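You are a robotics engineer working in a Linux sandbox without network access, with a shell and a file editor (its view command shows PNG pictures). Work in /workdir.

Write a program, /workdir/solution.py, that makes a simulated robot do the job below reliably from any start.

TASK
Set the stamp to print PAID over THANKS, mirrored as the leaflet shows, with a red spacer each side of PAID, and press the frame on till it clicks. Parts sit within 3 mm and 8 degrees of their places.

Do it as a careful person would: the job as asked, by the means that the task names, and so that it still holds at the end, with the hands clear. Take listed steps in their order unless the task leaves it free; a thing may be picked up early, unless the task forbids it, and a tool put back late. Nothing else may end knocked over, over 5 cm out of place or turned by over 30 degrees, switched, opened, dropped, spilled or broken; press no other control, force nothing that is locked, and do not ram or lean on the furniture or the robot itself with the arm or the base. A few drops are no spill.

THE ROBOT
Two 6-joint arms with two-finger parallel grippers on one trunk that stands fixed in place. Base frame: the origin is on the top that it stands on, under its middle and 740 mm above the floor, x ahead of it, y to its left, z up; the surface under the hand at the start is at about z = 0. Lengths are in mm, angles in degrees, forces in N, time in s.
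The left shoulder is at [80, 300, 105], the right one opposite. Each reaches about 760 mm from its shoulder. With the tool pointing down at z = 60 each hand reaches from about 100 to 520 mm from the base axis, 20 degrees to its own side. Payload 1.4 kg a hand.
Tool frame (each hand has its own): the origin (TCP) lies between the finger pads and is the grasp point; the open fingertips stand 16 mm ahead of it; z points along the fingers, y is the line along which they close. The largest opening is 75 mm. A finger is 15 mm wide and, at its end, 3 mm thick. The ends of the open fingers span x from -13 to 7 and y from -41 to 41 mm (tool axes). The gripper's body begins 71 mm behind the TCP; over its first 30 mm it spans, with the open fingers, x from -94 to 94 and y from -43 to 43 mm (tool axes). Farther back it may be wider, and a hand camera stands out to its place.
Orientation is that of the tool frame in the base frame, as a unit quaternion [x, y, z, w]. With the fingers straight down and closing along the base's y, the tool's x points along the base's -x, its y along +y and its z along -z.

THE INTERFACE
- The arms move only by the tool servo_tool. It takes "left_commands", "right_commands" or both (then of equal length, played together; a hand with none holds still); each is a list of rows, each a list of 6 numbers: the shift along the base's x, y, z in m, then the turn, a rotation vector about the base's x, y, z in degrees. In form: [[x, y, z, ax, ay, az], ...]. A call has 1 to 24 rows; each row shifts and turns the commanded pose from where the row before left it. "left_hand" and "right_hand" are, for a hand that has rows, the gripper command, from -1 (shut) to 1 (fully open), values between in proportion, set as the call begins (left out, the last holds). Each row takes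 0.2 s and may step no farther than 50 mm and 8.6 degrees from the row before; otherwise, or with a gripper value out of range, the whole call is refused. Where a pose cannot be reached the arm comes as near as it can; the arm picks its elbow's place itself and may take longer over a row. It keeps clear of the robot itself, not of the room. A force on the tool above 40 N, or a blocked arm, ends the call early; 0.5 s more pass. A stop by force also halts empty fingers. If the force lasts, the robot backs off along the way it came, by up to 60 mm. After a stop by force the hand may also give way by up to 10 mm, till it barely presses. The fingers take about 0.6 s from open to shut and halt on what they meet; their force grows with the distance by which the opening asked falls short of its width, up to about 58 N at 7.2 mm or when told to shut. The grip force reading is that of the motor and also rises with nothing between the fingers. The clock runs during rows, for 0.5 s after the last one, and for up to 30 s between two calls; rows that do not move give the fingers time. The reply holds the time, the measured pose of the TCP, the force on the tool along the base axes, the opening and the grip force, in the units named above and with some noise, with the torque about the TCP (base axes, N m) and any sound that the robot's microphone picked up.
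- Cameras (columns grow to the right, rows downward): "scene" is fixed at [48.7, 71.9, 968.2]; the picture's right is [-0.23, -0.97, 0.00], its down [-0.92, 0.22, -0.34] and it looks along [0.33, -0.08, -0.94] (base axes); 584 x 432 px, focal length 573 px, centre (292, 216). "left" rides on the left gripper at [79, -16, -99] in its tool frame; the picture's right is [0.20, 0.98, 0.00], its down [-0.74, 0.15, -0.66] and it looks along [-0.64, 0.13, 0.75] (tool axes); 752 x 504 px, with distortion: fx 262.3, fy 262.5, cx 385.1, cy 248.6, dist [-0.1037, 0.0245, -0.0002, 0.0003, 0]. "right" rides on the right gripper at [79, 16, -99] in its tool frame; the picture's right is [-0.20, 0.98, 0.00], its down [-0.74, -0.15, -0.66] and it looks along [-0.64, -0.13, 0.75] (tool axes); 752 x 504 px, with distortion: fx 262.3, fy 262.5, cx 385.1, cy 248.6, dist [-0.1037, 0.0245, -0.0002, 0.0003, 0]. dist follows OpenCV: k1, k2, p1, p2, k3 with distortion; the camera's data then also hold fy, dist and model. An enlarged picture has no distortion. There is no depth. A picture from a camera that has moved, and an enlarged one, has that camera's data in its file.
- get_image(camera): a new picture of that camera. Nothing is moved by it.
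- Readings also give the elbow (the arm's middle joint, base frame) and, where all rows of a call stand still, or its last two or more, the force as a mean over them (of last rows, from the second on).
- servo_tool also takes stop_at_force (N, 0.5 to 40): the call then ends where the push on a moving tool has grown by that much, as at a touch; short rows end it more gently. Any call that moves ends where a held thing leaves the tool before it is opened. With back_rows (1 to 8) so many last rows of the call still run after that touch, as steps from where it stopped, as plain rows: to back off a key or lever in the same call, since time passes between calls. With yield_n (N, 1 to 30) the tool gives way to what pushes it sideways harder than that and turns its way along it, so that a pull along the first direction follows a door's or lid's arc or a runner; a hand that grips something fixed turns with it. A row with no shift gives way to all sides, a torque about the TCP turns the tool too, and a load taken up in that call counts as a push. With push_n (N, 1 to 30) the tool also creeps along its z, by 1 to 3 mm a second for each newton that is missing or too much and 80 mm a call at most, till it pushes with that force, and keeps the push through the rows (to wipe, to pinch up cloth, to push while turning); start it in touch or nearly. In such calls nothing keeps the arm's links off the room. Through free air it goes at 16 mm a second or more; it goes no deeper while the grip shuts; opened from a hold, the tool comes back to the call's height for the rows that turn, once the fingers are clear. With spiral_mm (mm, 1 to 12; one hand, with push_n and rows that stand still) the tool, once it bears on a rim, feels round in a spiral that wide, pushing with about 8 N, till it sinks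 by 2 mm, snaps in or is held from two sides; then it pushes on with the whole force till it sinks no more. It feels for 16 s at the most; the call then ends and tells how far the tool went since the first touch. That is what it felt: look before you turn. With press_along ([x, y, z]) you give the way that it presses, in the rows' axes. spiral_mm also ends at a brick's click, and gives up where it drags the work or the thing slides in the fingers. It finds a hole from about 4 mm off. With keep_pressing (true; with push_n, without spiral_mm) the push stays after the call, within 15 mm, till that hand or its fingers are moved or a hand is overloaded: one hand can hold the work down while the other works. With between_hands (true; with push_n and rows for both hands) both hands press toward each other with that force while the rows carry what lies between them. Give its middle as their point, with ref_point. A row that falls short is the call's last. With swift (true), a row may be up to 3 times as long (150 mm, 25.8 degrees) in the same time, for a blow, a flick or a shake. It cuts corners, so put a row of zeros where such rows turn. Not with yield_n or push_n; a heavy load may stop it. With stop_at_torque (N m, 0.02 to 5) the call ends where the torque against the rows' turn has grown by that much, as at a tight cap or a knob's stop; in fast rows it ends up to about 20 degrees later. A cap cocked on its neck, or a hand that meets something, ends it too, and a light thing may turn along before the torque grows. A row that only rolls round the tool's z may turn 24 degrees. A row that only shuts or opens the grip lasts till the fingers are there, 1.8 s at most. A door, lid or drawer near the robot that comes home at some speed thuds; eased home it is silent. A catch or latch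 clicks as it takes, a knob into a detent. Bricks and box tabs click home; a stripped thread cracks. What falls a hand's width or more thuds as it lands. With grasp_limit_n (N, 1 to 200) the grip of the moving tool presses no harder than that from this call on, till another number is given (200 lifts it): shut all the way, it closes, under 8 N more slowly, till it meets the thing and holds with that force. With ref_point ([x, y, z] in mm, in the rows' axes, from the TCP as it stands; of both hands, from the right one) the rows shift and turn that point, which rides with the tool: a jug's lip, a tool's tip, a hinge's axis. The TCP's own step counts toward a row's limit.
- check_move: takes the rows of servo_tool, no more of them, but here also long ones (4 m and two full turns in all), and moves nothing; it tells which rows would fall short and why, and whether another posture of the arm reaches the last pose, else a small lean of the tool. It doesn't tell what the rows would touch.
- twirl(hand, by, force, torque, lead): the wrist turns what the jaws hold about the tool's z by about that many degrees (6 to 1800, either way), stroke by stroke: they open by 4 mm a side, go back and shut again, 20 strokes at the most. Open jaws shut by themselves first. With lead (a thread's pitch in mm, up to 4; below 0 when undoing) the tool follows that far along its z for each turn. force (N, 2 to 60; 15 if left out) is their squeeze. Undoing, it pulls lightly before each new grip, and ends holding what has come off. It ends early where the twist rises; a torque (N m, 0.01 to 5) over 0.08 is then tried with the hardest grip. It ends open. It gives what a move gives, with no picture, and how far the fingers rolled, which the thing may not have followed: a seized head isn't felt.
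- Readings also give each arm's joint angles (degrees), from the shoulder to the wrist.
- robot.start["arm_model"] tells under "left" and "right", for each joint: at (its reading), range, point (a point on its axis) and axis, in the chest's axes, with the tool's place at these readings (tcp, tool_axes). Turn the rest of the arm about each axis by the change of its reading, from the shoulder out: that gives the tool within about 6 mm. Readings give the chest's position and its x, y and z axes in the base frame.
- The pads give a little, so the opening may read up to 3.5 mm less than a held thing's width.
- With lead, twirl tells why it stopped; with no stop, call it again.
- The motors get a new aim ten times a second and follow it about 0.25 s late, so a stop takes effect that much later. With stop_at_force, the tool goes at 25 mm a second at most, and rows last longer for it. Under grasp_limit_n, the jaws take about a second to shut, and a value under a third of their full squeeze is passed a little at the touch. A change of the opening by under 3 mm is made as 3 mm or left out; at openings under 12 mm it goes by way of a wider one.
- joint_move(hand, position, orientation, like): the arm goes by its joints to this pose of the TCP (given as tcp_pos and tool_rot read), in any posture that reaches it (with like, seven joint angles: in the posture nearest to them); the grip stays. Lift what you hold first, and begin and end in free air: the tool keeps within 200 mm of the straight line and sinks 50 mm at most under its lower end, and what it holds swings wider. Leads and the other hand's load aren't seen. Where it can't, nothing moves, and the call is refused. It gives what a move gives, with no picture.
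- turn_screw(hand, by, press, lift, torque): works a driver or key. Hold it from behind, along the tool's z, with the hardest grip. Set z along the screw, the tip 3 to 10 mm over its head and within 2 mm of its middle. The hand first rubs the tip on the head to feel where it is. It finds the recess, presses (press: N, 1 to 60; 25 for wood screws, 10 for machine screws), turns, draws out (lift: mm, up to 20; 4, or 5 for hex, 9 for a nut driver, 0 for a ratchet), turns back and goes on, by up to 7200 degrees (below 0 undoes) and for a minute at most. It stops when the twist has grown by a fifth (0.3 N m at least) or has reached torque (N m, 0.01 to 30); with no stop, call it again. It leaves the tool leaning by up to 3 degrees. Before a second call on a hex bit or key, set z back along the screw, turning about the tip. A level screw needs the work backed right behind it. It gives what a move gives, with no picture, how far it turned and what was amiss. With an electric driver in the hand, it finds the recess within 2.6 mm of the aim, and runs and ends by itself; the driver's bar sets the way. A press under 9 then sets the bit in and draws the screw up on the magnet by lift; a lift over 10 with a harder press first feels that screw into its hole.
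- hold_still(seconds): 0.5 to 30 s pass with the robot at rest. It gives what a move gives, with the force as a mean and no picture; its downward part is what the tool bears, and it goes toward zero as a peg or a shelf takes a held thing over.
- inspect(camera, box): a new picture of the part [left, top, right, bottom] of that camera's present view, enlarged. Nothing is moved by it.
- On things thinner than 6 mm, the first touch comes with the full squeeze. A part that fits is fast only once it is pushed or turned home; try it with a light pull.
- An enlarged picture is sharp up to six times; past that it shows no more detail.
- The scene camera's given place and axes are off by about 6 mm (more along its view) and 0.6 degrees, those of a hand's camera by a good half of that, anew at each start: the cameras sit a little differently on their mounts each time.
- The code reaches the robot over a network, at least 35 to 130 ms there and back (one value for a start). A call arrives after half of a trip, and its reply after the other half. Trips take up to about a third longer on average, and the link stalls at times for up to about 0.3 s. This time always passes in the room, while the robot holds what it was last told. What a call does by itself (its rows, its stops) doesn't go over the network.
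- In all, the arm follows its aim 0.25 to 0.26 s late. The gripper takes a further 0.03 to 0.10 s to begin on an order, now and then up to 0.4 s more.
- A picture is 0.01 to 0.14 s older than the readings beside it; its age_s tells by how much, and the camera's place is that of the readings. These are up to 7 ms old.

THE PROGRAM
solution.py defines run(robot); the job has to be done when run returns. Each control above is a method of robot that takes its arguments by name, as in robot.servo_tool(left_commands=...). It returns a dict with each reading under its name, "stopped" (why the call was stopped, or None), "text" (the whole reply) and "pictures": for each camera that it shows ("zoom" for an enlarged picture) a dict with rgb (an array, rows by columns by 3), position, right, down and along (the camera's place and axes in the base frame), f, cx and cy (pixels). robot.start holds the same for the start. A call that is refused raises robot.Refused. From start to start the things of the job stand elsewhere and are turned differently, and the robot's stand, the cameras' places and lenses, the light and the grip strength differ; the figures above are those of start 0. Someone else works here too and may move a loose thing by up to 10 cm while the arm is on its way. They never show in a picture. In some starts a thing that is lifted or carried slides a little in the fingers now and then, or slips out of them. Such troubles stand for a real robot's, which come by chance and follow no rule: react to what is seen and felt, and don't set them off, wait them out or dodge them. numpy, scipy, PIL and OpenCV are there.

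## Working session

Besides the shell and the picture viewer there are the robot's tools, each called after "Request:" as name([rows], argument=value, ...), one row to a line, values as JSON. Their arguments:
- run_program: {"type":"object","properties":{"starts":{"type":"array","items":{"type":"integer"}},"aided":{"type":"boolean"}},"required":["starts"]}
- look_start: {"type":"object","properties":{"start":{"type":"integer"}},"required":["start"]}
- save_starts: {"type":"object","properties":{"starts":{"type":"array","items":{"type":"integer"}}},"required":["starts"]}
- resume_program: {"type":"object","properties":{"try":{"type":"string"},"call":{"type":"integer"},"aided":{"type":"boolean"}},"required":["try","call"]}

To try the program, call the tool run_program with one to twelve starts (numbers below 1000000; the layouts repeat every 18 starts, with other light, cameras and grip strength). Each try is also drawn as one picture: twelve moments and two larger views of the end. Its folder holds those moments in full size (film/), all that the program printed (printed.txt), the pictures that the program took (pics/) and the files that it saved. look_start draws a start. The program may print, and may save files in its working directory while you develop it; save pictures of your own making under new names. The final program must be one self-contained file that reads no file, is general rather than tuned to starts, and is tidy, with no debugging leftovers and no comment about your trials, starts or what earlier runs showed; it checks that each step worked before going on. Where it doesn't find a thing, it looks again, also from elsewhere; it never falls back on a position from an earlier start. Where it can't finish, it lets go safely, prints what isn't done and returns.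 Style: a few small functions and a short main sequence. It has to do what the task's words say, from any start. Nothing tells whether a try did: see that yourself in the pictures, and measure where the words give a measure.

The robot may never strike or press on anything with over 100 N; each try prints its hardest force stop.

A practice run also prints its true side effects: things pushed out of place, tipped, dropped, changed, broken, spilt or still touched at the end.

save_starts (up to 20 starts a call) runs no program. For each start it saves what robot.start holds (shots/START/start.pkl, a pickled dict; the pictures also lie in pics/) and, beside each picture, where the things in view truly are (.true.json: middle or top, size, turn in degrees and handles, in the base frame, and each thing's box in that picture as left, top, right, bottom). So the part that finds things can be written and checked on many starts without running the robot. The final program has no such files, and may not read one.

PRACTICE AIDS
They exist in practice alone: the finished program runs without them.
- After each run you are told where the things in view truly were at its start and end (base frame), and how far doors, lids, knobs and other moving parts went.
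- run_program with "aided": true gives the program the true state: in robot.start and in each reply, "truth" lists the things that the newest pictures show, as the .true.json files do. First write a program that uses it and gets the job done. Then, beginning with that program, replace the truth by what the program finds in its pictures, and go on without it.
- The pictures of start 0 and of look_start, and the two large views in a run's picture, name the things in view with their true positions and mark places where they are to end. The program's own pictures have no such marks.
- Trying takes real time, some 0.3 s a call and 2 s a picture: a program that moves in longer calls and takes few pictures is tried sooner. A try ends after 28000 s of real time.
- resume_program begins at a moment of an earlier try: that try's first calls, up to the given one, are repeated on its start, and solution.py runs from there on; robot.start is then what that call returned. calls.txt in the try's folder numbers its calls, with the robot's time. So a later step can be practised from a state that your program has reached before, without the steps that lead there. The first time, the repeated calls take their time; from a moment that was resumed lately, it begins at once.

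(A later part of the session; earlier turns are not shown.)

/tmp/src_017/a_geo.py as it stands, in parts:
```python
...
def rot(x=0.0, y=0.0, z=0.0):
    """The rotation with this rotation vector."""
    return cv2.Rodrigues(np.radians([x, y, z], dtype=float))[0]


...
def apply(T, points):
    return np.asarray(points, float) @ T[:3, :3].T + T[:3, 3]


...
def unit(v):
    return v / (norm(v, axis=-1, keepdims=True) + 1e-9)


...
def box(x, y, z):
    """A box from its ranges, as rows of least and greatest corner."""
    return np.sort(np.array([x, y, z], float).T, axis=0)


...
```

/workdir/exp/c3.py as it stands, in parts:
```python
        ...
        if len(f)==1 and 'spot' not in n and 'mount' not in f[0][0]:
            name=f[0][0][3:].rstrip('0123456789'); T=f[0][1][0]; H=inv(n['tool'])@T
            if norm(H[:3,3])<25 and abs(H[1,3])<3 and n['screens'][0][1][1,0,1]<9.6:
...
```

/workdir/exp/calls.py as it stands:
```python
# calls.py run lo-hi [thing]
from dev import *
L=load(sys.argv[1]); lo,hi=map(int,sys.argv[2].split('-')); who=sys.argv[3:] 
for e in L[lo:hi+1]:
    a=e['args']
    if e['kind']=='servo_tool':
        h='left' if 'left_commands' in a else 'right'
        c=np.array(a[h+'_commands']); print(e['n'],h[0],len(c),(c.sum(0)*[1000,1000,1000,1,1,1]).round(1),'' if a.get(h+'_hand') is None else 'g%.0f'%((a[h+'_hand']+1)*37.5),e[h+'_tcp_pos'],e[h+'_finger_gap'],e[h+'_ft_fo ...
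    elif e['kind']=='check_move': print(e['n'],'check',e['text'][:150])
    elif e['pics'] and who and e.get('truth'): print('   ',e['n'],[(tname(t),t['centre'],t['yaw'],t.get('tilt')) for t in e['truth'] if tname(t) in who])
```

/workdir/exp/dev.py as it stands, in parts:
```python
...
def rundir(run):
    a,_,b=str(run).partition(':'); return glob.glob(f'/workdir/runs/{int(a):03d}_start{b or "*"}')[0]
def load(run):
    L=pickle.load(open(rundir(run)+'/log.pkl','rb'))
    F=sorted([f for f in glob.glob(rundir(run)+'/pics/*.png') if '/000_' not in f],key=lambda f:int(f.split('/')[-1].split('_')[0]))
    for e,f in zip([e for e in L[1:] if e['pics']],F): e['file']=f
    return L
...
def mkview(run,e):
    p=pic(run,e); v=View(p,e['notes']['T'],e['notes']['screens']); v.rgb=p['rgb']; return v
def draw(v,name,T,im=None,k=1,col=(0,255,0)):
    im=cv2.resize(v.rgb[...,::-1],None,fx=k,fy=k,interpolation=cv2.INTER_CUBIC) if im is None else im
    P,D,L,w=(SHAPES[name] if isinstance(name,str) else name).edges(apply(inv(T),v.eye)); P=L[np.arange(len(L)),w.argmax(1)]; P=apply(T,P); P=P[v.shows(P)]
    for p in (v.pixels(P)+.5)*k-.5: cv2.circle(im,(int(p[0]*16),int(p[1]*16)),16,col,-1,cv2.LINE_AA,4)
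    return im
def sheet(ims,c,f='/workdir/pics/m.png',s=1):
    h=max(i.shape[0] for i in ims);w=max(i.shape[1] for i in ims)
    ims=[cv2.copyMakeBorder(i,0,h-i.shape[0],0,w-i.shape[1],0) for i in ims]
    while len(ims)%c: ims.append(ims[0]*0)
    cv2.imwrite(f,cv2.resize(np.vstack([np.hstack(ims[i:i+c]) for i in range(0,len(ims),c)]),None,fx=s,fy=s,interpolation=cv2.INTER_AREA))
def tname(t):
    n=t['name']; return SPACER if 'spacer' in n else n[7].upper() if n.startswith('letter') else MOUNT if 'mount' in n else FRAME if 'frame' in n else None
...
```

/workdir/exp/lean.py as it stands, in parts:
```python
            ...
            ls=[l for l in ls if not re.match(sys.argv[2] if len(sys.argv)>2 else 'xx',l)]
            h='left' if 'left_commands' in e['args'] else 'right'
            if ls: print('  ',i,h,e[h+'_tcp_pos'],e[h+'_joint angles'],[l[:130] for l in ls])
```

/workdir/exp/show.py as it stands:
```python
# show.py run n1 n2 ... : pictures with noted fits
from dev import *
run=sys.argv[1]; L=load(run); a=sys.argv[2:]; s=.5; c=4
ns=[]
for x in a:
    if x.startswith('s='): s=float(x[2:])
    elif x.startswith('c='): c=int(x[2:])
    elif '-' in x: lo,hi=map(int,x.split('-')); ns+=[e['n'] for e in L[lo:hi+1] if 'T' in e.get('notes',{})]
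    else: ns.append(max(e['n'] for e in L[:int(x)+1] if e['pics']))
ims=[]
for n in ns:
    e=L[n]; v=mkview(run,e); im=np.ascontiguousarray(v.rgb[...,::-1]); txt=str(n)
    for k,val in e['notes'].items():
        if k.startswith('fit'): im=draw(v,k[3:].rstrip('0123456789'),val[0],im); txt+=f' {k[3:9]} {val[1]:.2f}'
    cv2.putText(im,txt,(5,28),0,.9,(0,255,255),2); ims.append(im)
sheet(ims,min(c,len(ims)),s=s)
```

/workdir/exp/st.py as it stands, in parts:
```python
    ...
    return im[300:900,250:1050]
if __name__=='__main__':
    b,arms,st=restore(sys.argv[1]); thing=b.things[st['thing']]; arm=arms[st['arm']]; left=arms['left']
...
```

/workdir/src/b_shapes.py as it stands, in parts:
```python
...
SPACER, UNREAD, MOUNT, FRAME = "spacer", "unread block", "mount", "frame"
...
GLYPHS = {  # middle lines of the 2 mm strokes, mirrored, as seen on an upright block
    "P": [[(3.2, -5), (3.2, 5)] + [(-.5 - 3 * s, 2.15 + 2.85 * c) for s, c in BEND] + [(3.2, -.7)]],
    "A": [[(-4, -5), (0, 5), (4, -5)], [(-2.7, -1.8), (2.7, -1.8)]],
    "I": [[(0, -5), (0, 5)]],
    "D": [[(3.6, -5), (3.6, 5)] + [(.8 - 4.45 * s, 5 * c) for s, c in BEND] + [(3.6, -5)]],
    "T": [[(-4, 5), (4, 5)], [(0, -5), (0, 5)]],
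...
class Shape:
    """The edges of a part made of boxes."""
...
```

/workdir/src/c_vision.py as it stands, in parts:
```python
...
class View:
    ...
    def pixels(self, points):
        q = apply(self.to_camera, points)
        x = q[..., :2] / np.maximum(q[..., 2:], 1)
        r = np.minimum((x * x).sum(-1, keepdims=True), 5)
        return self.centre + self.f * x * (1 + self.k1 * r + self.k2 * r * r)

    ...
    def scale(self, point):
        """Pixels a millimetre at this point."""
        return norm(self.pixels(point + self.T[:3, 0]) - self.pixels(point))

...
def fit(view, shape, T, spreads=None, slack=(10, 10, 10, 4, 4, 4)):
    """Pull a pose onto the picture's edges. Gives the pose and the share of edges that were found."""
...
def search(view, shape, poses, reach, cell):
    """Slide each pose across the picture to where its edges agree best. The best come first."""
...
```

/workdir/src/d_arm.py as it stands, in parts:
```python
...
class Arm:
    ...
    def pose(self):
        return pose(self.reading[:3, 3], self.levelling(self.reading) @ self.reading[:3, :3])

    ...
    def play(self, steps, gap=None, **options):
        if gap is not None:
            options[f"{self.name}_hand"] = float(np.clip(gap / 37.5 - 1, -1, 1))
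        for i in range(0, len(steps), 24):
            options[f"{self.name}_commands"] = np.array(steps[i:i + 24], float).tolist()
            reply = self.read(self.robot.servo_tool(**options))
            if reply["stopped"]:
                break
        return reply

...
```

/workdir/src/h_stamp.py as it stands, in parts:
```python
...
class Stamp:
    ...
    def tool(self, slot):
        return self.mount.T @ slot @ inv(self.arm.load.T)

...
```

```bash
cd /workdir/runs && awk '$1>=655 && $1<=800' 019_start2/dbg.txt | cut -c1-130; echo; awk '$1>=1270 && $1<=1420' 019_start1/dbg.txt | grep -v "find [sDIP]" | cut -c1-130
```

```text
665 take left spacer 151.9  47.4   8.5 | -0.0
678 load   0.1  -0.1   0.6  -0.1   0.3  -0.0 | True
684 load   0.3  -0.2  -0.7   0.0   0.2   0.0 | True
704 take left spacer 255.6 290.6   8.5 | 1.0
718 load   1.4   0.4  -1.4   0.0   0.8   0.0 | True
723 load   0.9   0.5  -1.3   0.0   1.2   0.0 | True
726 align  -0.6   3.9   1.1  -0.2  -0.7  -0.1 |   0.3  -0.3   0.2 |
728 align  -1.8   0.7  -2.9  -0.9  -0.6  -0.0 |   0.8  -0.4   0.1 |
730 align   0.2   1.2   0.6  -0.1  -0.4   0.1 |   1.6  -0.1   0.3 |
732 align  -0.6  -0.5  -2.6  -0.2   0.1   0.0 |   1.2  -1.9   1.0 |
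734 align  -0.7  -0.9  -2.0  -0.2   0.1   0.0 |   0.5   0.4  -0.7 |
736 align   0.4   0.0  -0.2   0.0   0.0   0.0 |  -0.4   1.1  -0.8 |
736 seat  14.0   0.0  12.8   0.0   0.0   0.0 |  -0.4   1.1  -0.8 | 1.5 -0.0
738 seat  14.5   0.2  12.8   0.1  -0.0   0.1 |  -0.8   0.2  -0.4 | 1.5 -0.5
740 seat  14.7   0.5   9.0   0.3  -0.1   0.1 |   0.2   0.1   0.2 | 1.5 -0.7
742 seat  14.7   0.7   6.4   0.4  -0.1   0.1 |   0.1   0.4   0.1 | 1.5 0.0
744 seat  14.7   0.8   6.0   0.6  -0.2   0.0 |   0.6  -0.7   3.7 | 1.5 0.6
746 seat  14.4   0.9   5.9   0.7  -0.1  -0.1 |   0.2  -2.0   7.4 | 1.5 0.7
748 seat  13.9   0.9   6.0   1.2  -0.7  -0.4 |  -1.4  -2.9   6.1 | 1.5 1.3
750 seat  13.0   1.1   5.9   1.1  -1.3  -0.6 |  -2.0  -2.4   5.9 | 1.5 1.6
752 seat  12.0   1.4   5.9   1.2  -1.6  -0.6 |  -2.0  -1.5   5.3 | 1.5 1.6
754 seat  11.1   1.5   5.9   1.4  -2.1  -0.7 |  -1.9  -2.2   5.3 | 1.5 1.7
756 seat  10.0   1.7   5.9   1.4  -2.5  -0.7 |  -2.2  -2.8   5.8 | 1.5 1.6
758 seat   9.1   1.9   5.8   1.5  -2.8  -0.8 |  -1.2  -2.8   5.3 | 1.5 1.7
760 SETBACK the spacer did not enter the channel
769   find spacer   0.7  -0.2 | 0.92 1.0
769   find D   0.5   0.2 | 0.76 0.97
769   find I   0.8   0.7 | 0.69 0.97
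769   find A   0.9   0.2 | 0.62 0.98
769   find P   0.0   0.9 | 0.36 0.11
775 load   0.0  -0.1  -0.1   0.0  -0.2  -0.0 | True
800 take left unread block 197.0 -29.4  18.1 | 0.0

1275 load  -1.0  -0.2   0.5  -0.1  -2.6  -0.2 | True
1282 load   0.1  -1.5  -0.1  -0.0   0.9  -0.0 | True
1312 take left T 133.4  14.5  20.2 | 1.0
1324 load  -1.3  -0.9  -3.1  -0.1  -1.9   0.1 | True
1330 load   0.6   0.2   0.8   0.0   0.6   0.0 | True
1352 take left T 249.9 290.7  12.0 | 1.0
1365 load   0.4   0.1  -0.3  -0.1   0.1   0.1 | True
1369 load  -2.3  -0.8   2.6   0.1   1.4  -0.1 | True
1372 align  -0.9   3.3   1.7   0.6   0.4  -0.1 |  -1.6  -0.7   0.4 |
1374 align  -0.8   1.4  -1.0   0.1   0.1  -0.0 |   0.3  -0.3  -0.3 |
1376 align  -1.3   0.3   1.7  -0.1   0.1  -0.1 |   0.0   0.0   1.3 |
1376 seat   3.2   0.3  14.7  -0.1   0.1  -0.1 |   0.0   0.0   1.3 | 1.5 0.0
1378 seat   3.2   0.3  11.2  -0.1   0.1  -0.0 |   0.3  -0.2   2.3 | 1.5 -0.2
1380 seat   3.2   0.4  11.2  -0.0   0.1  -0.0 |   1.0  -1.6   3.8 | 1.5 -0.8
1382 seat   3.2   0.4  11.2   0.1   0.1  -0.0 |  -0.4  -1.3   7.4 | 1.5 -0.5
1384 seat   3.1   0.4  11.2   0.3  -0.4  -0.2 |  -0.4  -0.6   4.2 | 1.5 0.9
1386 seat   2.8   0.3  11.2   0.7  -0.2  -0.4 |  -0.2  -1.6   5.9 | 1.5 0.9
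1388 seat   2.4   0.3  11.1   0.8  -0.8  -0.6 |  -0.3  -1.2   6.3 | 1.5 1.1
1390 seat   2.0   0.4  11.1   0.9  -1.5  -0.6 |  -1.3  -1.5   5.9 | 1.5 1.4
1392 seat   1.3   0.5  10.9   0.8  -2.0  -0.7 |  -1.0  -1.7   6.8 | 1.5 1.4
1394 seat   0.9   0.6  10.9   0.9  -2.0  -0.6 |  -2.3  -0.8   5.7 | 1.5 1.6
1396 seat  -2.7   0.6  10.9   0.8  -1.9  -0.1 |  -1.2  -1.8   3.0 | 1.5 1.3
1398 seat  -2.4   0.4  10.3   0.8  -2.3  -0.0 |  -2.2  -1.8   7.3 | 1.5 1.4
1400 SETBACK the T did not enter the channel
1409   find A  -0.9   0.1 | 0.71 0.97
1409   find S  -0.4   0.0 | 0.89 0.95
1409   find K  -0.5  -0.1 | 0.82 0.95
1409   find N  -0.1  -0.2 | 0.84 0.96
1409   find A   7.6  -0.4 | 0.5 0.23
1414 load   2.2   0.7  -2.3  -0.0  -1.6   0.0 | True
```

```bash
cd /workdir/exp && python show.py 19:1 1365 1369 1376 1382 1394 1396 1398 1409 c=4 s=.62; python calls.py 19:1 1376-1403 T H A | cut -c1-220
```

```text
    1376 [('A', [302.0, 39.0, 39.0], -134.0, 0), ('T', [257.0, 36.0, 51.0], -133.0, 2), ('H', [269.0, 51.0, 39.0], -134.0, 0), ('A', [279.0, 61.0, 39.0], -134.0, 0)]
1377 l 2 [-0.2  0.2 -4.   0.1 -0.  -0. ]  [258.5, 42.4, 62.7] 14.1 [0.3, -0.2, 2.3]  
    1378 [('A', [302.0, 39.0, 39.0], -134.0, 0), ('T', [257.0, 36.0, 48.0], -133.0, 2), ('H', [269.0, 51.0, 39.0], -134.0, 0), ('A', [279.0, 61.0, 39.0], -134.0, 0)]
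1379 l 2 [-0.2  0.2 -4.   0.1 -0.  -0. ]  [258.3, 42.1, 62.7] 14.1 [1.0, -1.6, 3.8]  
    1380 [('A', [302.0, 39.0, 39.0], -134.0, 0), ('T', [257.0, 36.0, 48.0], -133.0, 2), ('H', [269.0, 51.0, 39.0], -134.0, 0), ('A', [279.0, 61.0, 39.0], -134.0, 0)]
1381 l 2 [-0.2  0.2 -4.   0.1 -0.  -0. ]  [258.5, 42.3, 62.5] 14.1 [-0.4, -1.3, 7.4]  
    1382 [('A', [302.0, 39.0, 39.0], -134.0, 0), ('T', [257.0, 36.0, 48.0], -133.0, 2), ('H', [269.0, 51.0, 39.0], -134.0, 0), ('A', [279.0, 61.0, 39.0], -134.0, 0)]
1383 l 2 [ 1.9  2.4 -0.   0.  -0.  -0. ]  [259.4, 43.0, 62.2] 14.1 [-0.4, -0.6, 4.2]  
    1384 [('A', [302.0, 39.0, 39.0], -134.0, 0), ('T', [257.0, 36.0, 48.0], -134.0, 2), ('H', [269.0, 51.0, 39.0], -134.0, 0), ('A', [279.0, 61.0, 39.0], -134.0, 0)]
1385 l 2 [ 1.8  2.4  0.   0.  -0.  -0. ]  [259.7, 43.4, 62.2] 14.1 [-0.2, -1.6, 5.9]  
    1386 [('A', [302.0, 39.0, 39.0], -134.0, 0), ('T', [257.0, 36.0, 48.0], -134.0, 2), ('H', [269.0, 51.0, 39.0], -134.0, 0), ('A', [279.0, 61.0, 39.0], -134.0, 0)]
1387 l 2 [ 1.9  2.3 -0.   0.  -0.  -0. ]  [260.3, 44.1, 62.1] 14.1 [-0.3, -1.2, 6.3]  
    1388 [('A', [302.0, 39.0, 39.0], -134.0, 0), ('T', [257.0, 36.0, 48.0], -134.0, 3), ('H', [269.0, 51.0, 39.0], -134.0, 0), ('A', [279.0, 61.0, 39.0], -134.0, 0)]
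1389 l 2 [ 1.9  2.3 -0.   0.  -0.  -0. ]  [260.8, 44.5, 62.0] 14.1 [-1.3, -1.5, 5.9]  
    1390 [('A', [302.0, 39.0, 39.0], -134.0, 0), ('T', [258.0, 37.0, 48.0], -134.0, 4), ('H', [269.0, 51.0, 39.0], -134.0, 0), ('A', [279.0, 61.0, 39.0], -134.0, 0)]
1391 l 1 [ 1.6  2.1  0.   0.  -0.  -0. ]  [261.5, 45.2, 62.3] 14.1 [-1.0, -1.7, 6.8]  
    1392 [('A', [302.0, 39.0, 39.0], -134.0, 0), ('T', [258.0, 37.0, 47.0], -134.0, 4), ('H', [269.0, 51.0, 39.0], -134.0, 0), ('A', [279.0, 61.0, 39.0], -134.0, 0)]
1393 l 1 [ 1.1  1.7  0.   0.  -0.  -0. ]  [261.9, 45.6, 62.2] 14.1 [-2.3, -0.8, 5.7]  
    1394 [('A', [302.0, 39.0, 39.0], -134.0, 0), ('T', [259.0, 37.0, 47.0], -134.0, 4), ('H', [269.0, 51.0, 39.0], -134.0, 0), ('A', [279.0, 61.0, 39.0], -134.0, 0)]
1395 l 1 [ 0.8  1.5  0.   0.  -0.  -0. ]  [264.3, 47.8, 61.8] 14.1 [-1.2, -1.8, 3.0]  
    1396 [('A', [302.0, 39.0, 39.0], -134.0, 0), ('T', [261.0, 40.0, 47.0], -134.0, 4), ('H', [270.0, 51.0, 39.0], -134.0, 0), ('A', [279.0, 61.0, 39.0], -134.0, 0)]
1397 l 2 [-0.3  0.3 -4.   0.1 -0.  -0. ]  [263.8, 48.3, 61.3] 14.1 [-2.2, -1.8, 7.3]  
    1398 [('A', [302.0, 39.0, 39.0], -134.0, 0), ('T', [261.0, 40.0, 47.0], -134.0, 4), ('H', [270.0, 51.0, 39.0], -134.0, 1), ('A', [279.0, 61.0, 39.0], -134.0, 0)]
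1399 l 1 [-0.2  0.2 -0.   0.1 -0.  -0. ]  [263.8, 48.5, 61.1] 14.1 [-2.2, -0.8, 5.2]  
    1400 [('A', [302.0, 39.0, 39.0], -134.0, 0), ('T', [261.0, 40.0, 47.0], -134.0, 4), ('H', [270.0, 51.0, 39.0], -134.0, 1), ('A', [279.0, 61.0, 39.0], -134.0, 1)]
1401 l 3 [ 0.   0.  40.   0.1 -0.  -0. ]  [263.3, 54.1, 84.8] 14.1 [-2.0, 0.7, -1.9]  
1402 l 1 [ 0.   0.  16.4  0.1 -0.  -0. ]  [265.1, 56.8, 101.3] 14.1 [1.1, -1.2, -0.6]  
1403 check every row is in reach
```

View /workdir/pics/m.png

```text
The path /workdir/pics/m.png does not exist. Please provide a valid path.
```

```bash
cd /workdir/runs && awk '$1>=560 && $1<=660' 019_start2/dbg.txt | cut -c1-110; cd ../exp; cat > seats.py <<'E'
from dev import *
# per seat: commanded inward sum, x progress, true offsets
for run in sys.argv[1:]:
    L=load(run); lines=[l.replace('|',' ').split() for l in open(rundir(run)+'/dbg.txt')]
    groups=[]; prev=None
    for w in lines:
        if len(w)>1 and w[1]=='seat':
            if prev!='seat': groups.append([])
            groups[-1].append([float(x) for x in w[:1]+w[2:]])
        prev=w[1] if len(w)>1 else None
    for g in groups:
        g=np.array(g); a,b=int(g[0,0]),int(g[-1,0])
        def tr(n):
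            t=L[n]['truth']; m=[x for x in t if tname(x)==MOUNT][0]; R=rot(z=m['yaw']); 
            return m,[(tname(x),R.T@(np.array(x['centre'])-m['centre']),x['tilt']) for x in t if tname(x) not in(None,MOUNT) and x['centre'][2]>30]
        m,bl=tr(a); nm,p,tl=max(bl,key=lambda x:x[1][2]); 
        ax=rot(z=m['yaw'])[:,0]; ax=ax*np.sign(ax@(np.array(m['centre'])-[60,300,0])); s=np.sign(ax@rot(z=m['yaw'])[:,0])
        cmd=sum(np.array(e['args']['left_commands']).sum(0)[:3]@ax*1000 for e in L[a:b+1] if e['kind']=='servo_tool')
        m2,bl2=tr(b); q=min(bl2,key=lambda x:norm((x[1]-p)[:2])+50*(x[0]!=nm))
        i=round((s*q[1][0]+35.9-g[-1,1])/14); zt=lambda v:v[2]+18-(37 if nm==SPACER else 39)
        print(run,a,nm[:2],len(g),'x %4.1f>%4.1f cmd %5.1f lag %4.1f'%(g[0,1],g[-1,1],cmd,-cmd-g[0,1]+g[-1,1]),'z %4.1f'%g[-1,3],'push %4.1f'%g[-1,-1],'| true x %4.1f>%4.1f z %4.1f tilt %d'%(s*p[0]+35.9-14*i,s*q[1][0]+35.9-14*i,zt(q[1]),q[2]),'err x %4.1f z %4.1f'%(g[0,1]-(s*p[0]+35.9-14*i),g[0,3]-zt(p)),'M',np.subtract(m2['centre'],m['centre'])[:2])
E
python seats.py 19:0 19:1 19:2 19:7 19:9 19:5
```

```text
573 take left P 153.9  48.8  14.5 | 1.0
586 load   0.5   0.3  -0.7   0.1   0.4  -0.1 | True
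591 load   1.3   0.6  -2.6   0.1   1.9   0.0 | True
594 align  -2.1   4.2   2.8   0.5  -0.1   0.3 |   0.4   0.3   0.2 |
596 align  -3.0   1.8  -2.2  -0.0   0.0   0.3 |   0.9   0.5   0.4 |
598 align  -0.4   1.8  -4.0  -1.0  -0.5   0.2 |  -0.4   1.0  -0.4 |
600 align   1.7  -0.4  -1.0  -0.9  -0.2  -0.3 |   2.5  -1.7   0.3 |
600 seat  10.2  -0.4  12.0  -0.9  -0.2  -0.3 |   2.5  -1.7   0.3 | 1.5 -0.0
602 seat  11.1  -0.2   9.1  -0.8  -0.3  -0.4 |  -0.6  -0.5  -0.2 | 1.5 0.4
604 seat  11.3  -0.6   5.8  -0.7  -0.3  -0.4 |  -0.4   0.5  -0.1 | 1.5 0.4
606 seat  11.2   0.1   2.3  -0.5  -0.3  -0.6 |   0.6  -0.2   0.5 | 1.5 1.6
611   find spacer   0.1  -0.2 | 1.0 1.0
611   find D  -0.0   0.2 | 0.85 0.97
611   find I   0.3   0.8 | 0.84 0.98
611   find A   4.0  -0.2 | 0.77 0.98
611   find P   9.1  -0.1 | 0.79 0.98
611   find spacer   7.0  -0.2 | 0.49 0.0
617 take right spacer 345.3 -294.2   5.0 | -0.0
633 load   1.1   0.9  -3.3   0.2   7.2   0.1 | True
640 load   0.2   0.1  -0.3   0.0   0.1   0.0 | True
19:0 184 sp 10 x  3.9> 2.8 cmd -21.1 lag 20.0 z  0.4 push  1.5 | true x  0.6>-0.7 z  3.0 tilt 9 err x  3.3 z -2.9 M [0. 0.]
19:0 276 D 12 x  4.9> 0.5 cmd -16.7 lag 12.3 z -0.1 push  0.4 | true x  3.6> 0.0 z  1.0 tilt 3 err x  1.3 z -1.0 M [0. 0.]
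19:0 379 I 12 x  4.3> 0.6 cmd -16.5 lag 12.8 z  0.1 push  1.0 | true x  3.9>-0.6 z  0.0 tilt 3 err x  0.4 z -0.2 M [0. 0.]
19:0 478 A 10 x  5.4> 1.4 cmd -14.7 lag 10.7 z  1.4 push  1.6 | true x  5.2>-0.3 z  3.0 tilt 3 err x  0.2 z -1.6 M [0. 0.]
19:0 573 P 12 x  4.7> 1.5 cmd -17.7 lag 14.5 z  0.4 push  2.0 | true x  3.7>-0.4 z  2.0 tilt 3 err x  1.0 z -1.2 M [0. 0.]
19:0 716 sp 12 x  4.9> 5.8 cmd -26.8 lag 27.7 z  1.6 push  2.1 | true x  0.9>-0.0 z  5.0 tilt 13 err x  4.0 z -4.1 M [0. 0.]
19:0 839 S 11 x  5.3> 1.4 cmd -18.5 lag 14.6 z -0.7 push  1.5 | true x  3.6>-0.4 z  1.0 tilt 3 err x  1.7 z -2.1 M [0. 0.]
19:0 940 K 12 x  4.4> 1.4 cmd -19.7 lag 16.7 z -0.5 push  1.6 | true x  3.9>-0.5 z  1.0 tilt 3 err x  0.5 z -1.3 M [0. 0.]
19:0 1043 N 7 x  4.9> 1.3 cmd  -9.1 lag  5.5 z -1.5 push  2.0 | true x  3.8>-0.2 z  0.0 tilt 1 err x  1.1 z -1.0 M [0. 0.]
19:0 1137 A 9 x  4.5> 1.6 cmd -13.3 lag 10.4 z  0.6 push  1.7 | true x  2.8>-0.8 z  2.0 tilt 3 err x  1.7 z -0.9 M [0. 0.]
19:0 1231 H 12 x  5.8> 0.5 cmd -16.5 lag 11.2 z -0.5 push  1.6 | true x  4.9>-0.9 z  0.0 tilt 2 err x  0.9 z  0.1 M [0. 0.]
19:0 1340 T 12 x  4.7> 0.9 cmd -14.5 lag 10.7 z -0.3 push  0.7 | true x  3.4>-1.1 z  0.0 tilt 2 err x  1.3 z -0.6 M [0. 0.]
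19:1 180 sp 4 x  5.0> 5.0 cmd  -3.0 lag  3.0 z  1.8 push  1.7 | true x  1.1> 1.1 z  5.0 tilt 6 err x  3.9 z -3.8 M [0. 0.]
19:1 269 D 10 x  7.1> 0.9 cmd -15.9 lag  9.7 z  0.1 push  1.6 | true x  5.4>-0.2 z  1.0 tilt 1 err x  1.7 z -1.3 M [0. 0.]
19:1 366 I 12 x  4.4> 1.0 cmd -19.3 lag 15.9 z  1.0 push  1.4 | true x  2.7>-1.5 z  3.0 tilt 4 err x  1.7 z -2.6 M [0. 0.]
19:1 471 A 5 x  4.5> 5.3 cmd  -2.9 lag  3.7 z  0.9 push  1.6 | true x  4.4> 5.1 z  1.0 tilt 1 err x  0.1 z  0.0 M [0. 0.]
19:1 562 P 10 x  8.4> 1.5 cmd -18.4 lag 11.5 z -1.7 push  1.6 | true x  7.3>-0.5 z  0.0 tilt 3 err x  1.1 z -0.8 M [0. 0.]
19:1 664 sp 7 x  4.6> 2.6 cmd -12.0 lag 10.0 z  0.6 push  1.7 | true x  2.5>-0.3 z  4.0 tilt 4 err x  2.1 z -2.9 M [0. 0.]
19:1 761 S 4 x  5.1> 4.3 cmd  -3.0 lag  2.2 z  1.8 push  1.8 | true x  2.1> 2.1 z  5.0 tilt 2 err x  3.0 z -3.1 M [0. 0.]
19:1 848 K 11 x  6.1> 1.2 cmd -19.0 lag 14.1 z -0.8 push  1.6 | true x  4.4>-0.6 z  1.0 tilt 2 err x  1.7 z -1.8 M [0. 0.]
19:1 1063 N 6 x  4.0> 1.4 cmd  -6.0 lag  3.4 z -0.3 push  2.1 | true x  3.8> 0.3 z  1.0 tilt 0 err x  0.2 z -0.2 M [0. 0.]
19:1 1153 A 4 x  5.3> 5.2 cmd  -2.9 lag  2.8 z  1.8 push  1.6 | true x  4.7> 4.7 z  3.0 tilt 1 err x  0.6 z -1.3 M [0. 0.]
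19:1 1238 H 7 x  7.9> 0.0 cmd -10.6 lag  2.7 z -0.9 push  0.5 | true x  7.7>-0.1 z  0.0 tilt 1 err x  0.2 z -0.7 M [0. 0.]
19:1 1376 T 12 x  3.2>-2.4 cmd -18.3 lag 12.7 z 10.3 push  1.4 | true x  5.0>-0.6 z  8.0 tilt 4 err x -1.8 z  2.7 M [0. 0.]
19:2 178 sp 5 x  5.1> 2.0 cmd  -6.0 lag  2.9 z  0.5 push  1.5 | true x  3.6> 0.6 z  3.0 tilt 2 err x  1.5 z -2.6 M [0. 0.]
19:2 381 D 7 x  3.0> 1.1 cmd  -9.1 lag  7.2 z  0.6 push  1.6 | true x  2.4> 0.4 z  2.0 tilt 1 err x  0.6 z -1.5 M [0. 0.]
19:2 425 I 6 x  4.0> 1.4 cmd  -8.9 lag  6.3 z -0.9 push  1.5 | true x  2.8> 0.6 z  1.0 tilt 1 err x  1.2 z -2.5 M [0. 0.]
19:2 512 A 4 x  4.2> 5.1 cmd  -3.1 lag  4.0 z  3.0 push  2.5 | true x  4.6> 4.6 z  4.0 tilt 1 err x -0.4 z -0.3 M [0. 0.]
19:2 600 P 4 x 10.2>11.2 cmd  -3.2 lag  4.2 z  2.3 push  1.6 | true x  8.4> 9.2 z  6.0 tilt 3 err x  1.8 z -3.0 M [0. 0.]
19:2 736 sp 12 x 14.0> 9.1 cmd -24.3 lag 19.4 z  5.8 push  1.7 | true x 11.6> 6.9 z  8.0 tilt 5 err x  2.4 z -2.2 M [0. 0.]
19:7 187 sp 9 x  5.3> 3.5 cmd -18.0 lag 16.2 z  1.6 push  1.7 | true x  1.4>-0.6 z  5.0 tilt 9 err x  3.9 z -4.1 M [0. 0.]
19:7 554 D 10 x  6.0> 0.7 cmd -15.0 lag  9.7 z  0.1 push  1.7 | true x  5.4>-0.6 z  1.0 tilt 2 err x  0.6 z -0.5 M [0. 0.]
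19:7 604 I 11 x  5.7> 0.6 cmd -14.6 lag  9.5 z -0.4 push  1.9 | true x  4.4>-0.6 z  0.0 tilt 2 err x  1.3 z -1.3 M [0. 0.]
19:7 715 A 8 x  5.8> 0.4 cmd -12.6 lag  7.2 z  0.0 push  0.7 | true x  5.5> 0.5 z  0.0 tilt 1 err x  0.3 z -0.3 M [0. 0.]
19:7 813 P 9 x  4.6> 1.3 cmd -15.2 lag 11.9 z  0.8 push  1.7 | true x  2.4>-0.6 z  2.0 tilt 3 err x  2.2 z -1.4 M [0. 0.]
19:7 915 sp 11 x  4.6> 1.5 cmd -18.5 lag 15.4 z  0.7 push  1.7 | true x  2.5>-0.5 z  1.0 tilt 4 err x  2.1 z -1.3 M [0. 0.]
19:7 1012 S 7 x  4.1> 1.5 cmd -10.7 lag  8.1 z -0.4 push  1.7 | true x  2.3> 0.3 z  1.0 tilt 2 err x  1.8 z -2.1 M [0. 0.]
19:7 1156 K 8 x  4.7> 2.1 cmd -14.6 lag 12.0 z  0.0 push  1.8 | true x  2.3>-0.7 z  3.0 tilt 4 err x  2.4 z -3.3 M [0. 0.]
19:7 1248 N 11 x  5.2> 0.7 cmd -16.8 lag 12.3 z -0.3 push  1.6 | true x  4.3>-0.7 z  1.0 tilt 2 err x  0.9 z -1.1 M [0. 0.]
19:7 1300 A 6 x  5.4> 2.2 cmd  -9.1 lag  5.9 z -1.2 push  2.0 | true x  4.3> 0.3 z  1.0 tilt 1 err x  1.1 z -1.9 M [0. 0.]
19:7 1392 H 6 x  4.5> 4.6 cmd  -6.2 lag  6.3 z  0.2 push  1.7 | true x  4.4> 3.3 z  1.0 tilt 4 err x  0.1 z -0.2 M [0. 0.]
19:7 1438 T 12 x  8.4> 5.9 cmd -21.2 lag 18.7 z  8.2 push  1.8 | true x  7.4> 5.4 z  9.0 tilt 4 err x  1.0 z -0.9 M [0. 0.]
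19:7 1482 T 12 x 12.2> 8.1 cmd -24.3 lag 20.2 z  8.6 push  1.4 | true x 11.4> 7.4 z  9.0 tilt 4 err x  0.8 z -0.6 M [0. 0.]
19:9 139 sp 4 x  3.8> 4.0 cmd  -3.0 lag  3.2 z  1.2 push  1.5 | true x  3.4> 3.4 z  2.0 tilt 1 err x  0.4 z -0.2 M [0. 0.]
19:9 179 D 7 x  8.5> 3.7 cmd -12.0 lag  7.2 z  0.6 push  1.8 | true x  5.2>-0.7 z  4.0 tilt 4 err x  3.3 z -2.9 M [0. 0.]
19:9 269 I 11 x  7.7> 0.6 cmd -17.0 lag  9.9 z  0.3 push  1.7 | true x  6.4>-0.8 z  1.0 tilt 3 err x  1.3 z -0.7 M [0. 0.]
19:9 368 A 6 x  6.1> 2.1 cmd  -9.1 lag  5.1 z  0.6 push  1.8 | true x  4.1> 0.5 z  0.0 tilt 3 err x  2.0 z  0.0 M [0. 0.]
19:9 802 P 8 x  7.0> 2.1 cmd -15.1 lag 10.2 z  1.1 push  1.6 | true x  4.5> 0.4 z  1.0 tilt 5 err x  2.5 z -0.5 M [0. 0.]
19:9 851 sp 9 x  5.4> 4.4 cmd -18.2 lag 17.2 z  2.8 push  1.8 | true x  0.8>-0.1 z  4.0 tilt 12 err x  4.6 z -2.8 M [0. 0.]
19:5 195 sp 5 x  4.5>-0.7 cmd  -6.2 lag  1.0 z -3.3 push -1.0 | true x  4.7> 0.3 z  1.0 tilt 0 err x -0.2 z -0.4 M [0. 0.]
19:5 311 D 12 x  4.4> 1.1 cmd -17.6 lag 14.3 z  0.1 push  0.4 | true x  2.9> 0.2 z  1.0 tilt 3 err x  1.5 z -0.5 M [0. 0.]
```

```bash
cd /workdir/exp && cat > inhand.py <<'E'
from dev import *
def fits_of(e): return [(k[3:].rstrip('0123456789'),v) for k,v in e['notes'].items() if k.startswith('fit')]
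def cases(run):
    L=load(run); lines=[l.replace('|',' ').split() for l in open(rundir(run)+'/dbg.txt')]; prev=None; loads=[]
    for w in lines:
        if len(w)<2: continue
        if w[1]=='take': loads=[]
        if w[1]=='load': loads.append((int(w[0]),np.array(w[2:8],float)))
        if w[1]=='seat' and prev!='seat' and len(loads)==2:
            n=int(w[0]); e=L[n]; TM=fits_of(e)[0][1][0]; tool=e['notes']['tool']
            (n1,o1),(n2,o2)=loads; nm,(T1,_)=fits_of(L[n1])[0]
            H0=inv(L[n1]['notes']['tool'])@T1@inv(pose(o1[:3],rot(*o1[3:]))); H2=inv(L[n2]['notes']['tool'])@fits_of(L[n2])[0][1][0]
            t=e['truth']; m=[x for x in t if tname(x)==MOUNT][0]; R=rot(z=m['yaw']); R=R@rot(z=180) if R[:,0]@TM[:3,0]<0 else R
            b=max([x for x in t if tname(x)==nm],key=lambda x:x['centre'][2]); p=R.T@(np.array(b['centre'])-m['centre'])-[0,0,17+(nm!=SPACER)]
            yield dict(run=run,n=n,name=nm,H0=H0,H2=H2,views=[L[n1],L[n2]],rel=inv(TM)@tool,true=p,tilt=b['tilt'],seat=e)
        prev=w[1]
def err(c,H):
    T=c['rel']@H; z=T[:3,2]*np.sign(T[2,2]); return np.r_[T[:3,3]-c['true'],np.degrees(z[0]),np.degrees(np.hypot(z[0],z[1]))-c['tilt']]
if __name__=='__main__':
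    C=[c for r in sys.argv[1:] for c in cases(r)]; pickle.dump(C,open('/tmp/inhand.pkl','wb'))
    E=[]
    for c in C:
        v=mkview(c['run'],c['views'][1]); tool=c['views'][1]['notes']['tool']; eye=apply(inv(tool),v.eye)
        H=c['H0'].copy(); H[:3,3]=eye+unit(c['H2'][:3,3]-eye)*norm(H[:3,3]-eye)
        E.append([err(c,c['H0']),err(c,c['H2']),err(c,H)])
        if c['name']==SPACER or abs(E[-1][1][0])>2: print(c['run'],c['n'],c['name'][:2],*[x.round(1) for x in E[-1]],c['tilt'])
    E=np.array(E); sp=np.array([c['name']==SPACER for c in C])
    for m in (sp,~sp): print('mean',E[m].mean(0).round(1).tolist(),'\nstd ',E[m].std(0).round(1).tolist())
E
python inhand.py 19:0 19:1 19:2 19:7 19:9 19:5
```

```text
19:0 184 sp [ 1.  -0.9 -0.8 -5.1  0.1] [ 3.3 -0.1 -3.6 -0.1 -4.8] [ 1.  -0.5 -0.7 -5.1  0.1] 5
19:0 716 sp [-0.4 -0.8 -0.5 -6.8  0.8] [ 4.   0.1 -4.8  0.3 -5.5] [ 0.1 -0.5 -0.1 -6.8  0.8] 6
19:1 180 sp [ 1.7 -0.9 -1.  -5.9 -0.1] [ 4.   0.1 -4.5 -0.  -5.7] [ 1.3 -0.4 -1.3 -5.9 -0.1] 6
19:1 664 sp [ 1.2 -0.8  0.3 -3.1  0.1] [ 2.1  0.4 -3.6  0.1 -2.9] [ 0.4 -0.1  0.  -3.1  0.1] 3
19:1 761 S [ 0.9 -0.9 -0.3 -1.7 -0.3] [ 3.  -0.  -3.3 -0.1 -1.7] [ 0.8 -0.5 -0.3 -1.7 -0.3] 2
19:2 178 sp [ 0.2 -1.5 -1.  -1.9 -0.1] [ 1.5 -0.6 -3.3 -0.1 -1.8] [ 0.  -1.  -1.  -1.9 -0.1] 2
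19:2 736 sp [ 0.  -0.3 -0.2 -2.   0. ] [ 2.4  0.6 -2.9  0.  -2. ] [ 0.4  0.1  0.1 -2.   0. ] 2
19:7 187 sp [-0.   0.8 -0.6 -5.7 -0.2] [ 3.9  1.8 -4.8 -0.5 -5.5] [ 0.1  1.1 -0.4 -5.7 -0.2] 6
19:7 813 P [ 0.9 -0.4  0.2 -1.3 -0.7] [ 2.1 -0.1 -1.6 -0.5 -1.5] [ 0.9 -0.3  0.1 -1.3 -0.7] 2
19:7 915 sp [ 1.1 -0.2 -0.4 -0.9 -0.1] [ 2.1  0.2 -2.  -0.1 -0.9] [ 1.   0.  -0.4 -0.9 -0.1] 1
19:7 1156 K [ 1.1  0.3 -2.1 -0.9 -1. ] [ 2.4  1.  -3.5 -0.3 -1.6] [ 1.2  0.8 -1.9 -0.9 -1. ] 2
19:9 139 sp [ 0.7 -0.7 -0.4 -0.9 -0.1] [ 0.4 -0.5 -0.9 -0.  -0.9] [ 0.3 -0.5 -0.7 -0.9 -0.1] 1
19:9 179 D [ 1.2 -0.4  0.7 -2.9  0.9] [ 3.3  0.5 -3.1 -0.2 -1.5] [ 0.2 -0.  -0.4 -2.9  0.9] 2
19:9 802 P [ 0.9 -0.5  0.7 -0.9 -3.1] [ 2.5 -0.1 -0.7 -0.3 -3.6] [ 1.3 -0.4  1.  -0.9 -3.1] 4
19:9 851 sp [ 2.3 -0.8  0.3 -5.9 -2.1] [ 4.6  0.2 -3.5 -0.7 -7.3] [ 1.7 -0.4 -0.1 -5.9 -2.1] 8
19:5 195 sp [-0.3 -0.2 -0.8 -0.3  0.3] [-0.3 -0.  -1.1 -0.2  0.2] [-0.3 -0.  -0.8 -0.3  0.3] 0
mean [[0.7, -0.6, -0.5, -3.5, -0.1], [2.6, 0.2, -3.2, -0.1, -3.4], [0.6, -0.2, -0.5, -3.5, -0.1]] 
std  [[0.8, 0.6, 0.4, 2.3, 0.7], [1.5, 0.6, 1.3, 0.3, 2.4], [0.6, 0.5, 0.4, 2.3, 0.7]]
mean [[0.5, -0.3, -0.5, -0.6, -0.4], [1.1, 0.0, -1.3, -0.1, -0.9], [0.5, -0.1, -0.5, -0.6, -0.4]] 
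std  [[0.8, 0.5, 0.8, 0.7, 0.8], [0.9, 0.5, 1.1, 0.2, 0.9], [0.6, 0.5, 0.7, 0.7, 0.8]]
```

```bash
cd /workdir/exp && cat > t3.py <<'E'
from dev import *
C=pickle.load(open('/tmp/inhand.pkl','rb')); ims=[]
for run,n in (('19:0',716),('19:7',187),('19:9',179)):
    c=[c for c in C if c['run']==run and c['n']==n][0]; e=c['views'][1]; v=mkview(run,e); tool=e['notes']['tool']; eye=apply(inv(tool),v.eye)
    H=c['H0'].copy(); H[:3,3]=eye+unit(c['H2'][:3,3]-eye)*norm(H[:3,3]-eye)
    a=draw(v,c['name'],tool@H); b=draw(v,c['name'],tool@c['H2']); u=v.pixels((tool@H)[:3,3]).astype(int)
    for im in (v.rgb[...,::-1],a,b): ims.append(cv2.resize(im[max(u[1]-170,0):u[1]+170,u[0]-170:u[0]+170],(470,470)))
    print(v.scale((tool@H)[:3,3]), H[:3,3], eye, e['notes']['screens'][0][1][0])
sheet(ims,3,s=.85)
E
python t3.py
```

```text
11.63797585502823 [ 3.62  0.33 17.95] [ 75.55 -12.35 -94.16] [[-10. -12.   8.]
 [  8.  -8.  16.]]
10.844337755384117 [ 3.81  0.38 18.12] [ 85.02 -16.57 -99.77] [[-10. -12.   8.]
 [  8.  -8.  16.]]
11.032910825829333 [ 6.6   0.41 16.41] [ 81.11 -17.47 -96.5 ] [[-10. -12.   8.]
 [  8.  -8.  16.]]
```

View /workdir/pics/m.png

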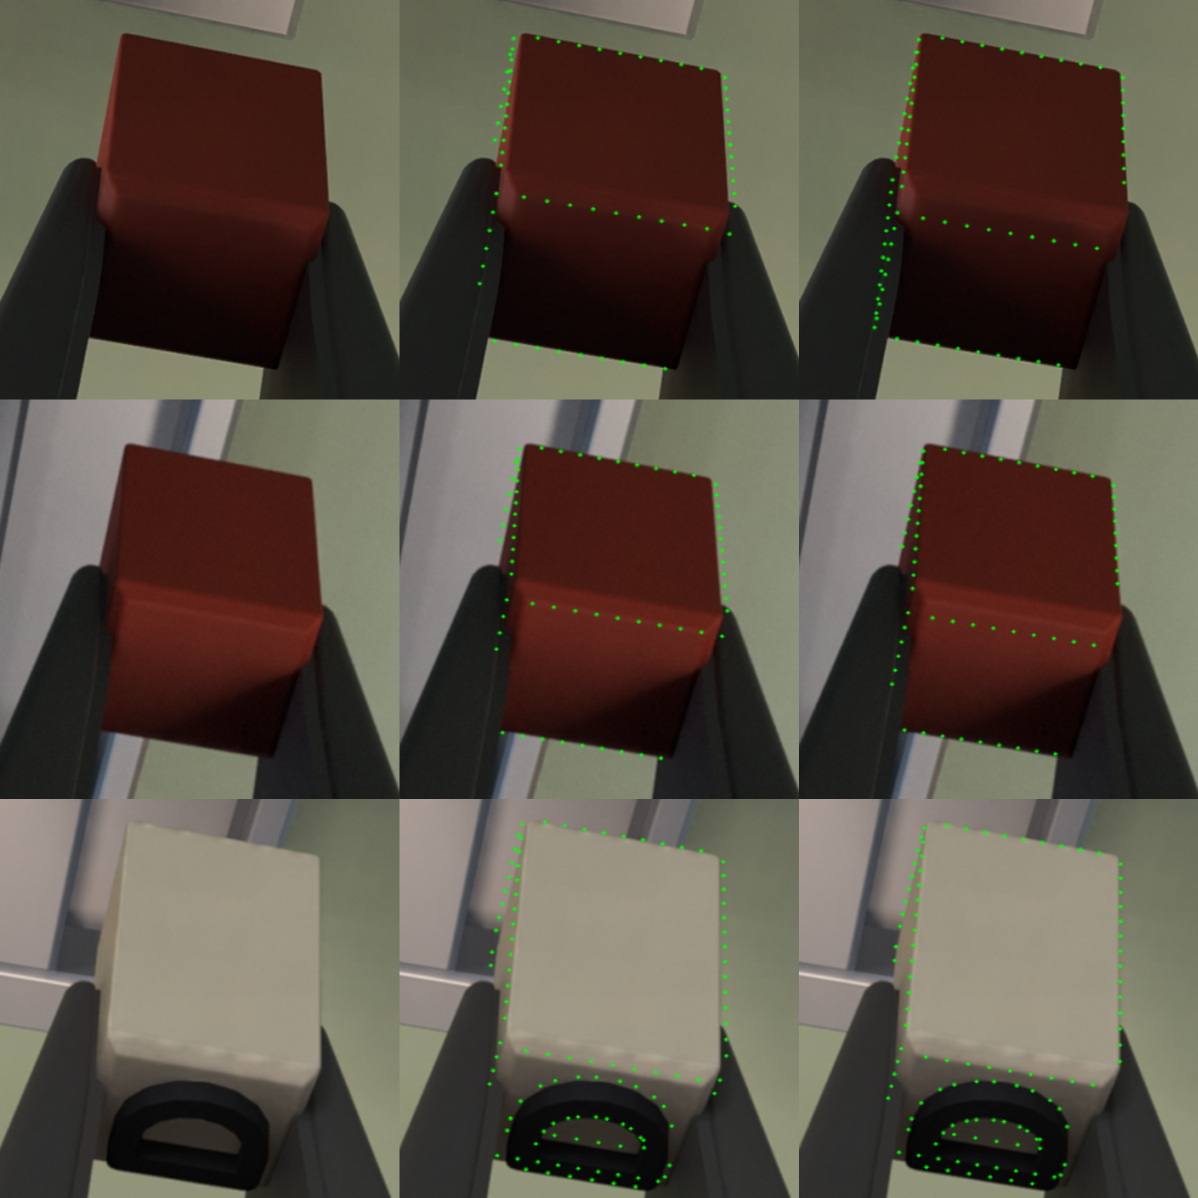

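```bash
cd /workdir/exp && cat > t4.py <<'E'
from inhand import *
C=pickle.load(open('/tmp/inhand.pkl','rb')); V=[[mkview(c['run'],e) for e in c['views']] for c in C]
sp=np.array([c['name']==SPACER for c in C])
for hx,hy in ((7,8),(7,7.85),(6.85,7.85),(6.8,7.8),(7,7.75),(6.75,7.75)):
    S={n:Shape([box((-hx,hx),(-hy,hy),(-12,12))],1.6,letter=n) for n in GLYPHS}; S[SPACER]=Shape([box((-hx,hx),(-hy,hy),(-10.5,10.5))],1.6)
    E=[];Sh=[]
    for c,vs in zip(C,V):
        r=[];s=[]
        for e,v in zip(c['views'],vs):
            tool=e['notes']['tool']; T=search(v,S[c['name']],[tool@c['H0']],7,.7)[0]
            T,share=fit(v,S[c['name']],T,slack=(3,3,3,.1,6,.1)); r.append(err(c,inv(tool)@T)); s.append(share)
        E.append(r);Sh.append(s)
    E=np.array(E)[...,[0,1,2,4]];Sh=np.array(Sh); print(hx,hy)
    for m in (sp,~sp): print('   mean',E[m].mean((0,1)).round(1),'std',E[m].std((0,1)).round(1),'max',abs(E[m]).max((0,1)).round(1),'share %.2f %.2f'%(Sh[m].mean(),Sh[m].min()))
E
python t4.py
```

```text
7 8
   mean [ 2.2  0.1 -2.8 -2.5] std [1.3 0.6 1.2 2. ] max [4.4 1.7 4.6 6.4] share 0.84 0.74
   mean [ 1.1  0.  -1.3 -0.7] std [0.9 0.5 1.  0.9] max [3.2 1.4 3.7 3.8] share 0.84 0.74
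7 7.85
   mean [ 1.5  0.1 -1.9 -1.1] std [0.7 0.5 0.4 0.9] max [2.8 1.4 2.8 3.4] share 0.92 0.88
   mean [ 1.   0.1 -1.2 -0.7] std [0.7 0.5 0.8 0.8] max [2.3 1.1 2.9 3.5] share 0.89 0.76
6.85 7.85
   mean [ 1.5  0.1 -1.8 -2. ] std [0.9 0.6 0.6 2.1] max [3.  1.5 2.9 5.8] share 0.87 0.81
   mean [ 0.4 -0.1 -0.3 -0.7] std [0.9 0.5 1.  0.8] max [2.8 1.3 3.9 3.6] share 0.85 0.76
6.8 7.8
   mean [ 1.1 -0.  -1.3 -1.8] std [0.8 0.6 0.6 2. ] max [2.5 1.4 2.3 5.5] share 0.87 0.82
   mean [ 0.1 -0.1  0.  -0.6] std [0.9 0.5 1.  0.8] max [3.1 1.3 4.2 3.5] share 0.84 0.76
7 7.75
   mean [ 1.  -0.  -1.3 -0.6] std [0.6 0.5 0.5 0.7] max [2.1 1.3 2.3 2.8] share 0.95 0.91
   mean [ 0.8  0.1 -0.9 -0.6] std [0.7 0.5 0.7 0.8] max [1.8 1.1 2.4 3.3] share 0.89 0.76
6.75 7.75
   mean [ 0.6 -0.1 -0.7 -1.5] std [0.7 0.6 0.6 1.9] max [2.  1.2 2.  5.2] share 0.85 0.81
   mean [-0.1 -0.1  0.4 -0.6] std [0.9 0.5 1.  0.9] max [3.3 1.3 4.5 3.4] share 0.84 0.74
```

```bash
cd /workdir/exp && sed -i 's/for hx,hy in .*:/for hx,hy in ((7,7.7),(7,7.65),(7,7.55),(7.1,7.7),(6.93,7.7)):/' t4.py && python t4.py; grep -n "15\.5\|16\b" ../src/*.py | cut -c1-170
```

```text
7 7.7
   mean [ 0.8 -0.1 -1.  -0.4] std [0.6 0.5 0.5 0.7] max [1.9 1.2 2.  2.6] share 0.94 0.89
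   mean [ 0.7  0.  -0.7 -0.6] std [0.7 0.5 0.7 0.8] max [1.7 1.1 2.4 3.2] share 0.89 0.77
7 7.65
   mean [ 0.6 -0.1 -0.7 -0.2] std [0.5 0.5 0.5 0.7] max [1.7 1.2 1.7 2.4] share 0.92 0.88
   mean [ 0.5  0.  -0.5 -0.5] std [0.6 0.5 0.7 0.8] max [1.5 1.1 1.7 3.1] share 0.88 0.77
7 7.55
   mean [ 0.2 -0.2 -0.1  0.2] std [0.5 0.5 0.6 0.7] max [1.3 1.1 1.5 2.2] share 0.91 0.87
   mean [ 0.2 -0.  -0.  -0.4] std [0.6 0.5 0.7 0.8] max [1.2 1.2 1.8 3.4] share 0.87 0.76
7.1 7.7
   mean [ 1.2 -0.  -1.6 -0.3] std [0.6 0.6 0.5 0.8] max [2.4 1.3 2.4 2.7] share 0.96 0.90
   mean [ 1.   0.1 -1.2 -0.6] std [0.6 0.5 0.7 0.8] max [2.  1.1 2.4 3.2] share 0.90 0.78
6.93 7.7
   mean [ 0.6 -0.1 -0.6 -0.5] std [0.5 0.5 0.5 0.7] max [1.6 1.2 1.6 2.5] share 0.92 0.86
   mean [ 0.4 -0.  -0.3 -0.6] std [0.7 0.5 0.8 0.8] max [2.2 1.1 3.  3.2] share 0.88 0.76
../src/d_arm.py:6:TIP = np.array([3.3, 0, 15.5])  # where a thing's middle line meets the fingers' ends
../src/e_ground.py:60:        for kind, mask, least, most, height, rim in ((UNREAD, small, 130, 1500, 16, 6), (MOUNT, large, 4000, 16000, 32, 12),
../src/f_plan.py:62:    heights = bench.heights(16, without)
../src/h_stamp.py:5:ROWS = ((15.5, (SPACER, *"DIAP", SPACER)), (-15.5, "SKNAHT"))  # as seen from above, left to right
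../src/h_stamp.py:145:    for force in (8, 16, 24, 30):
```

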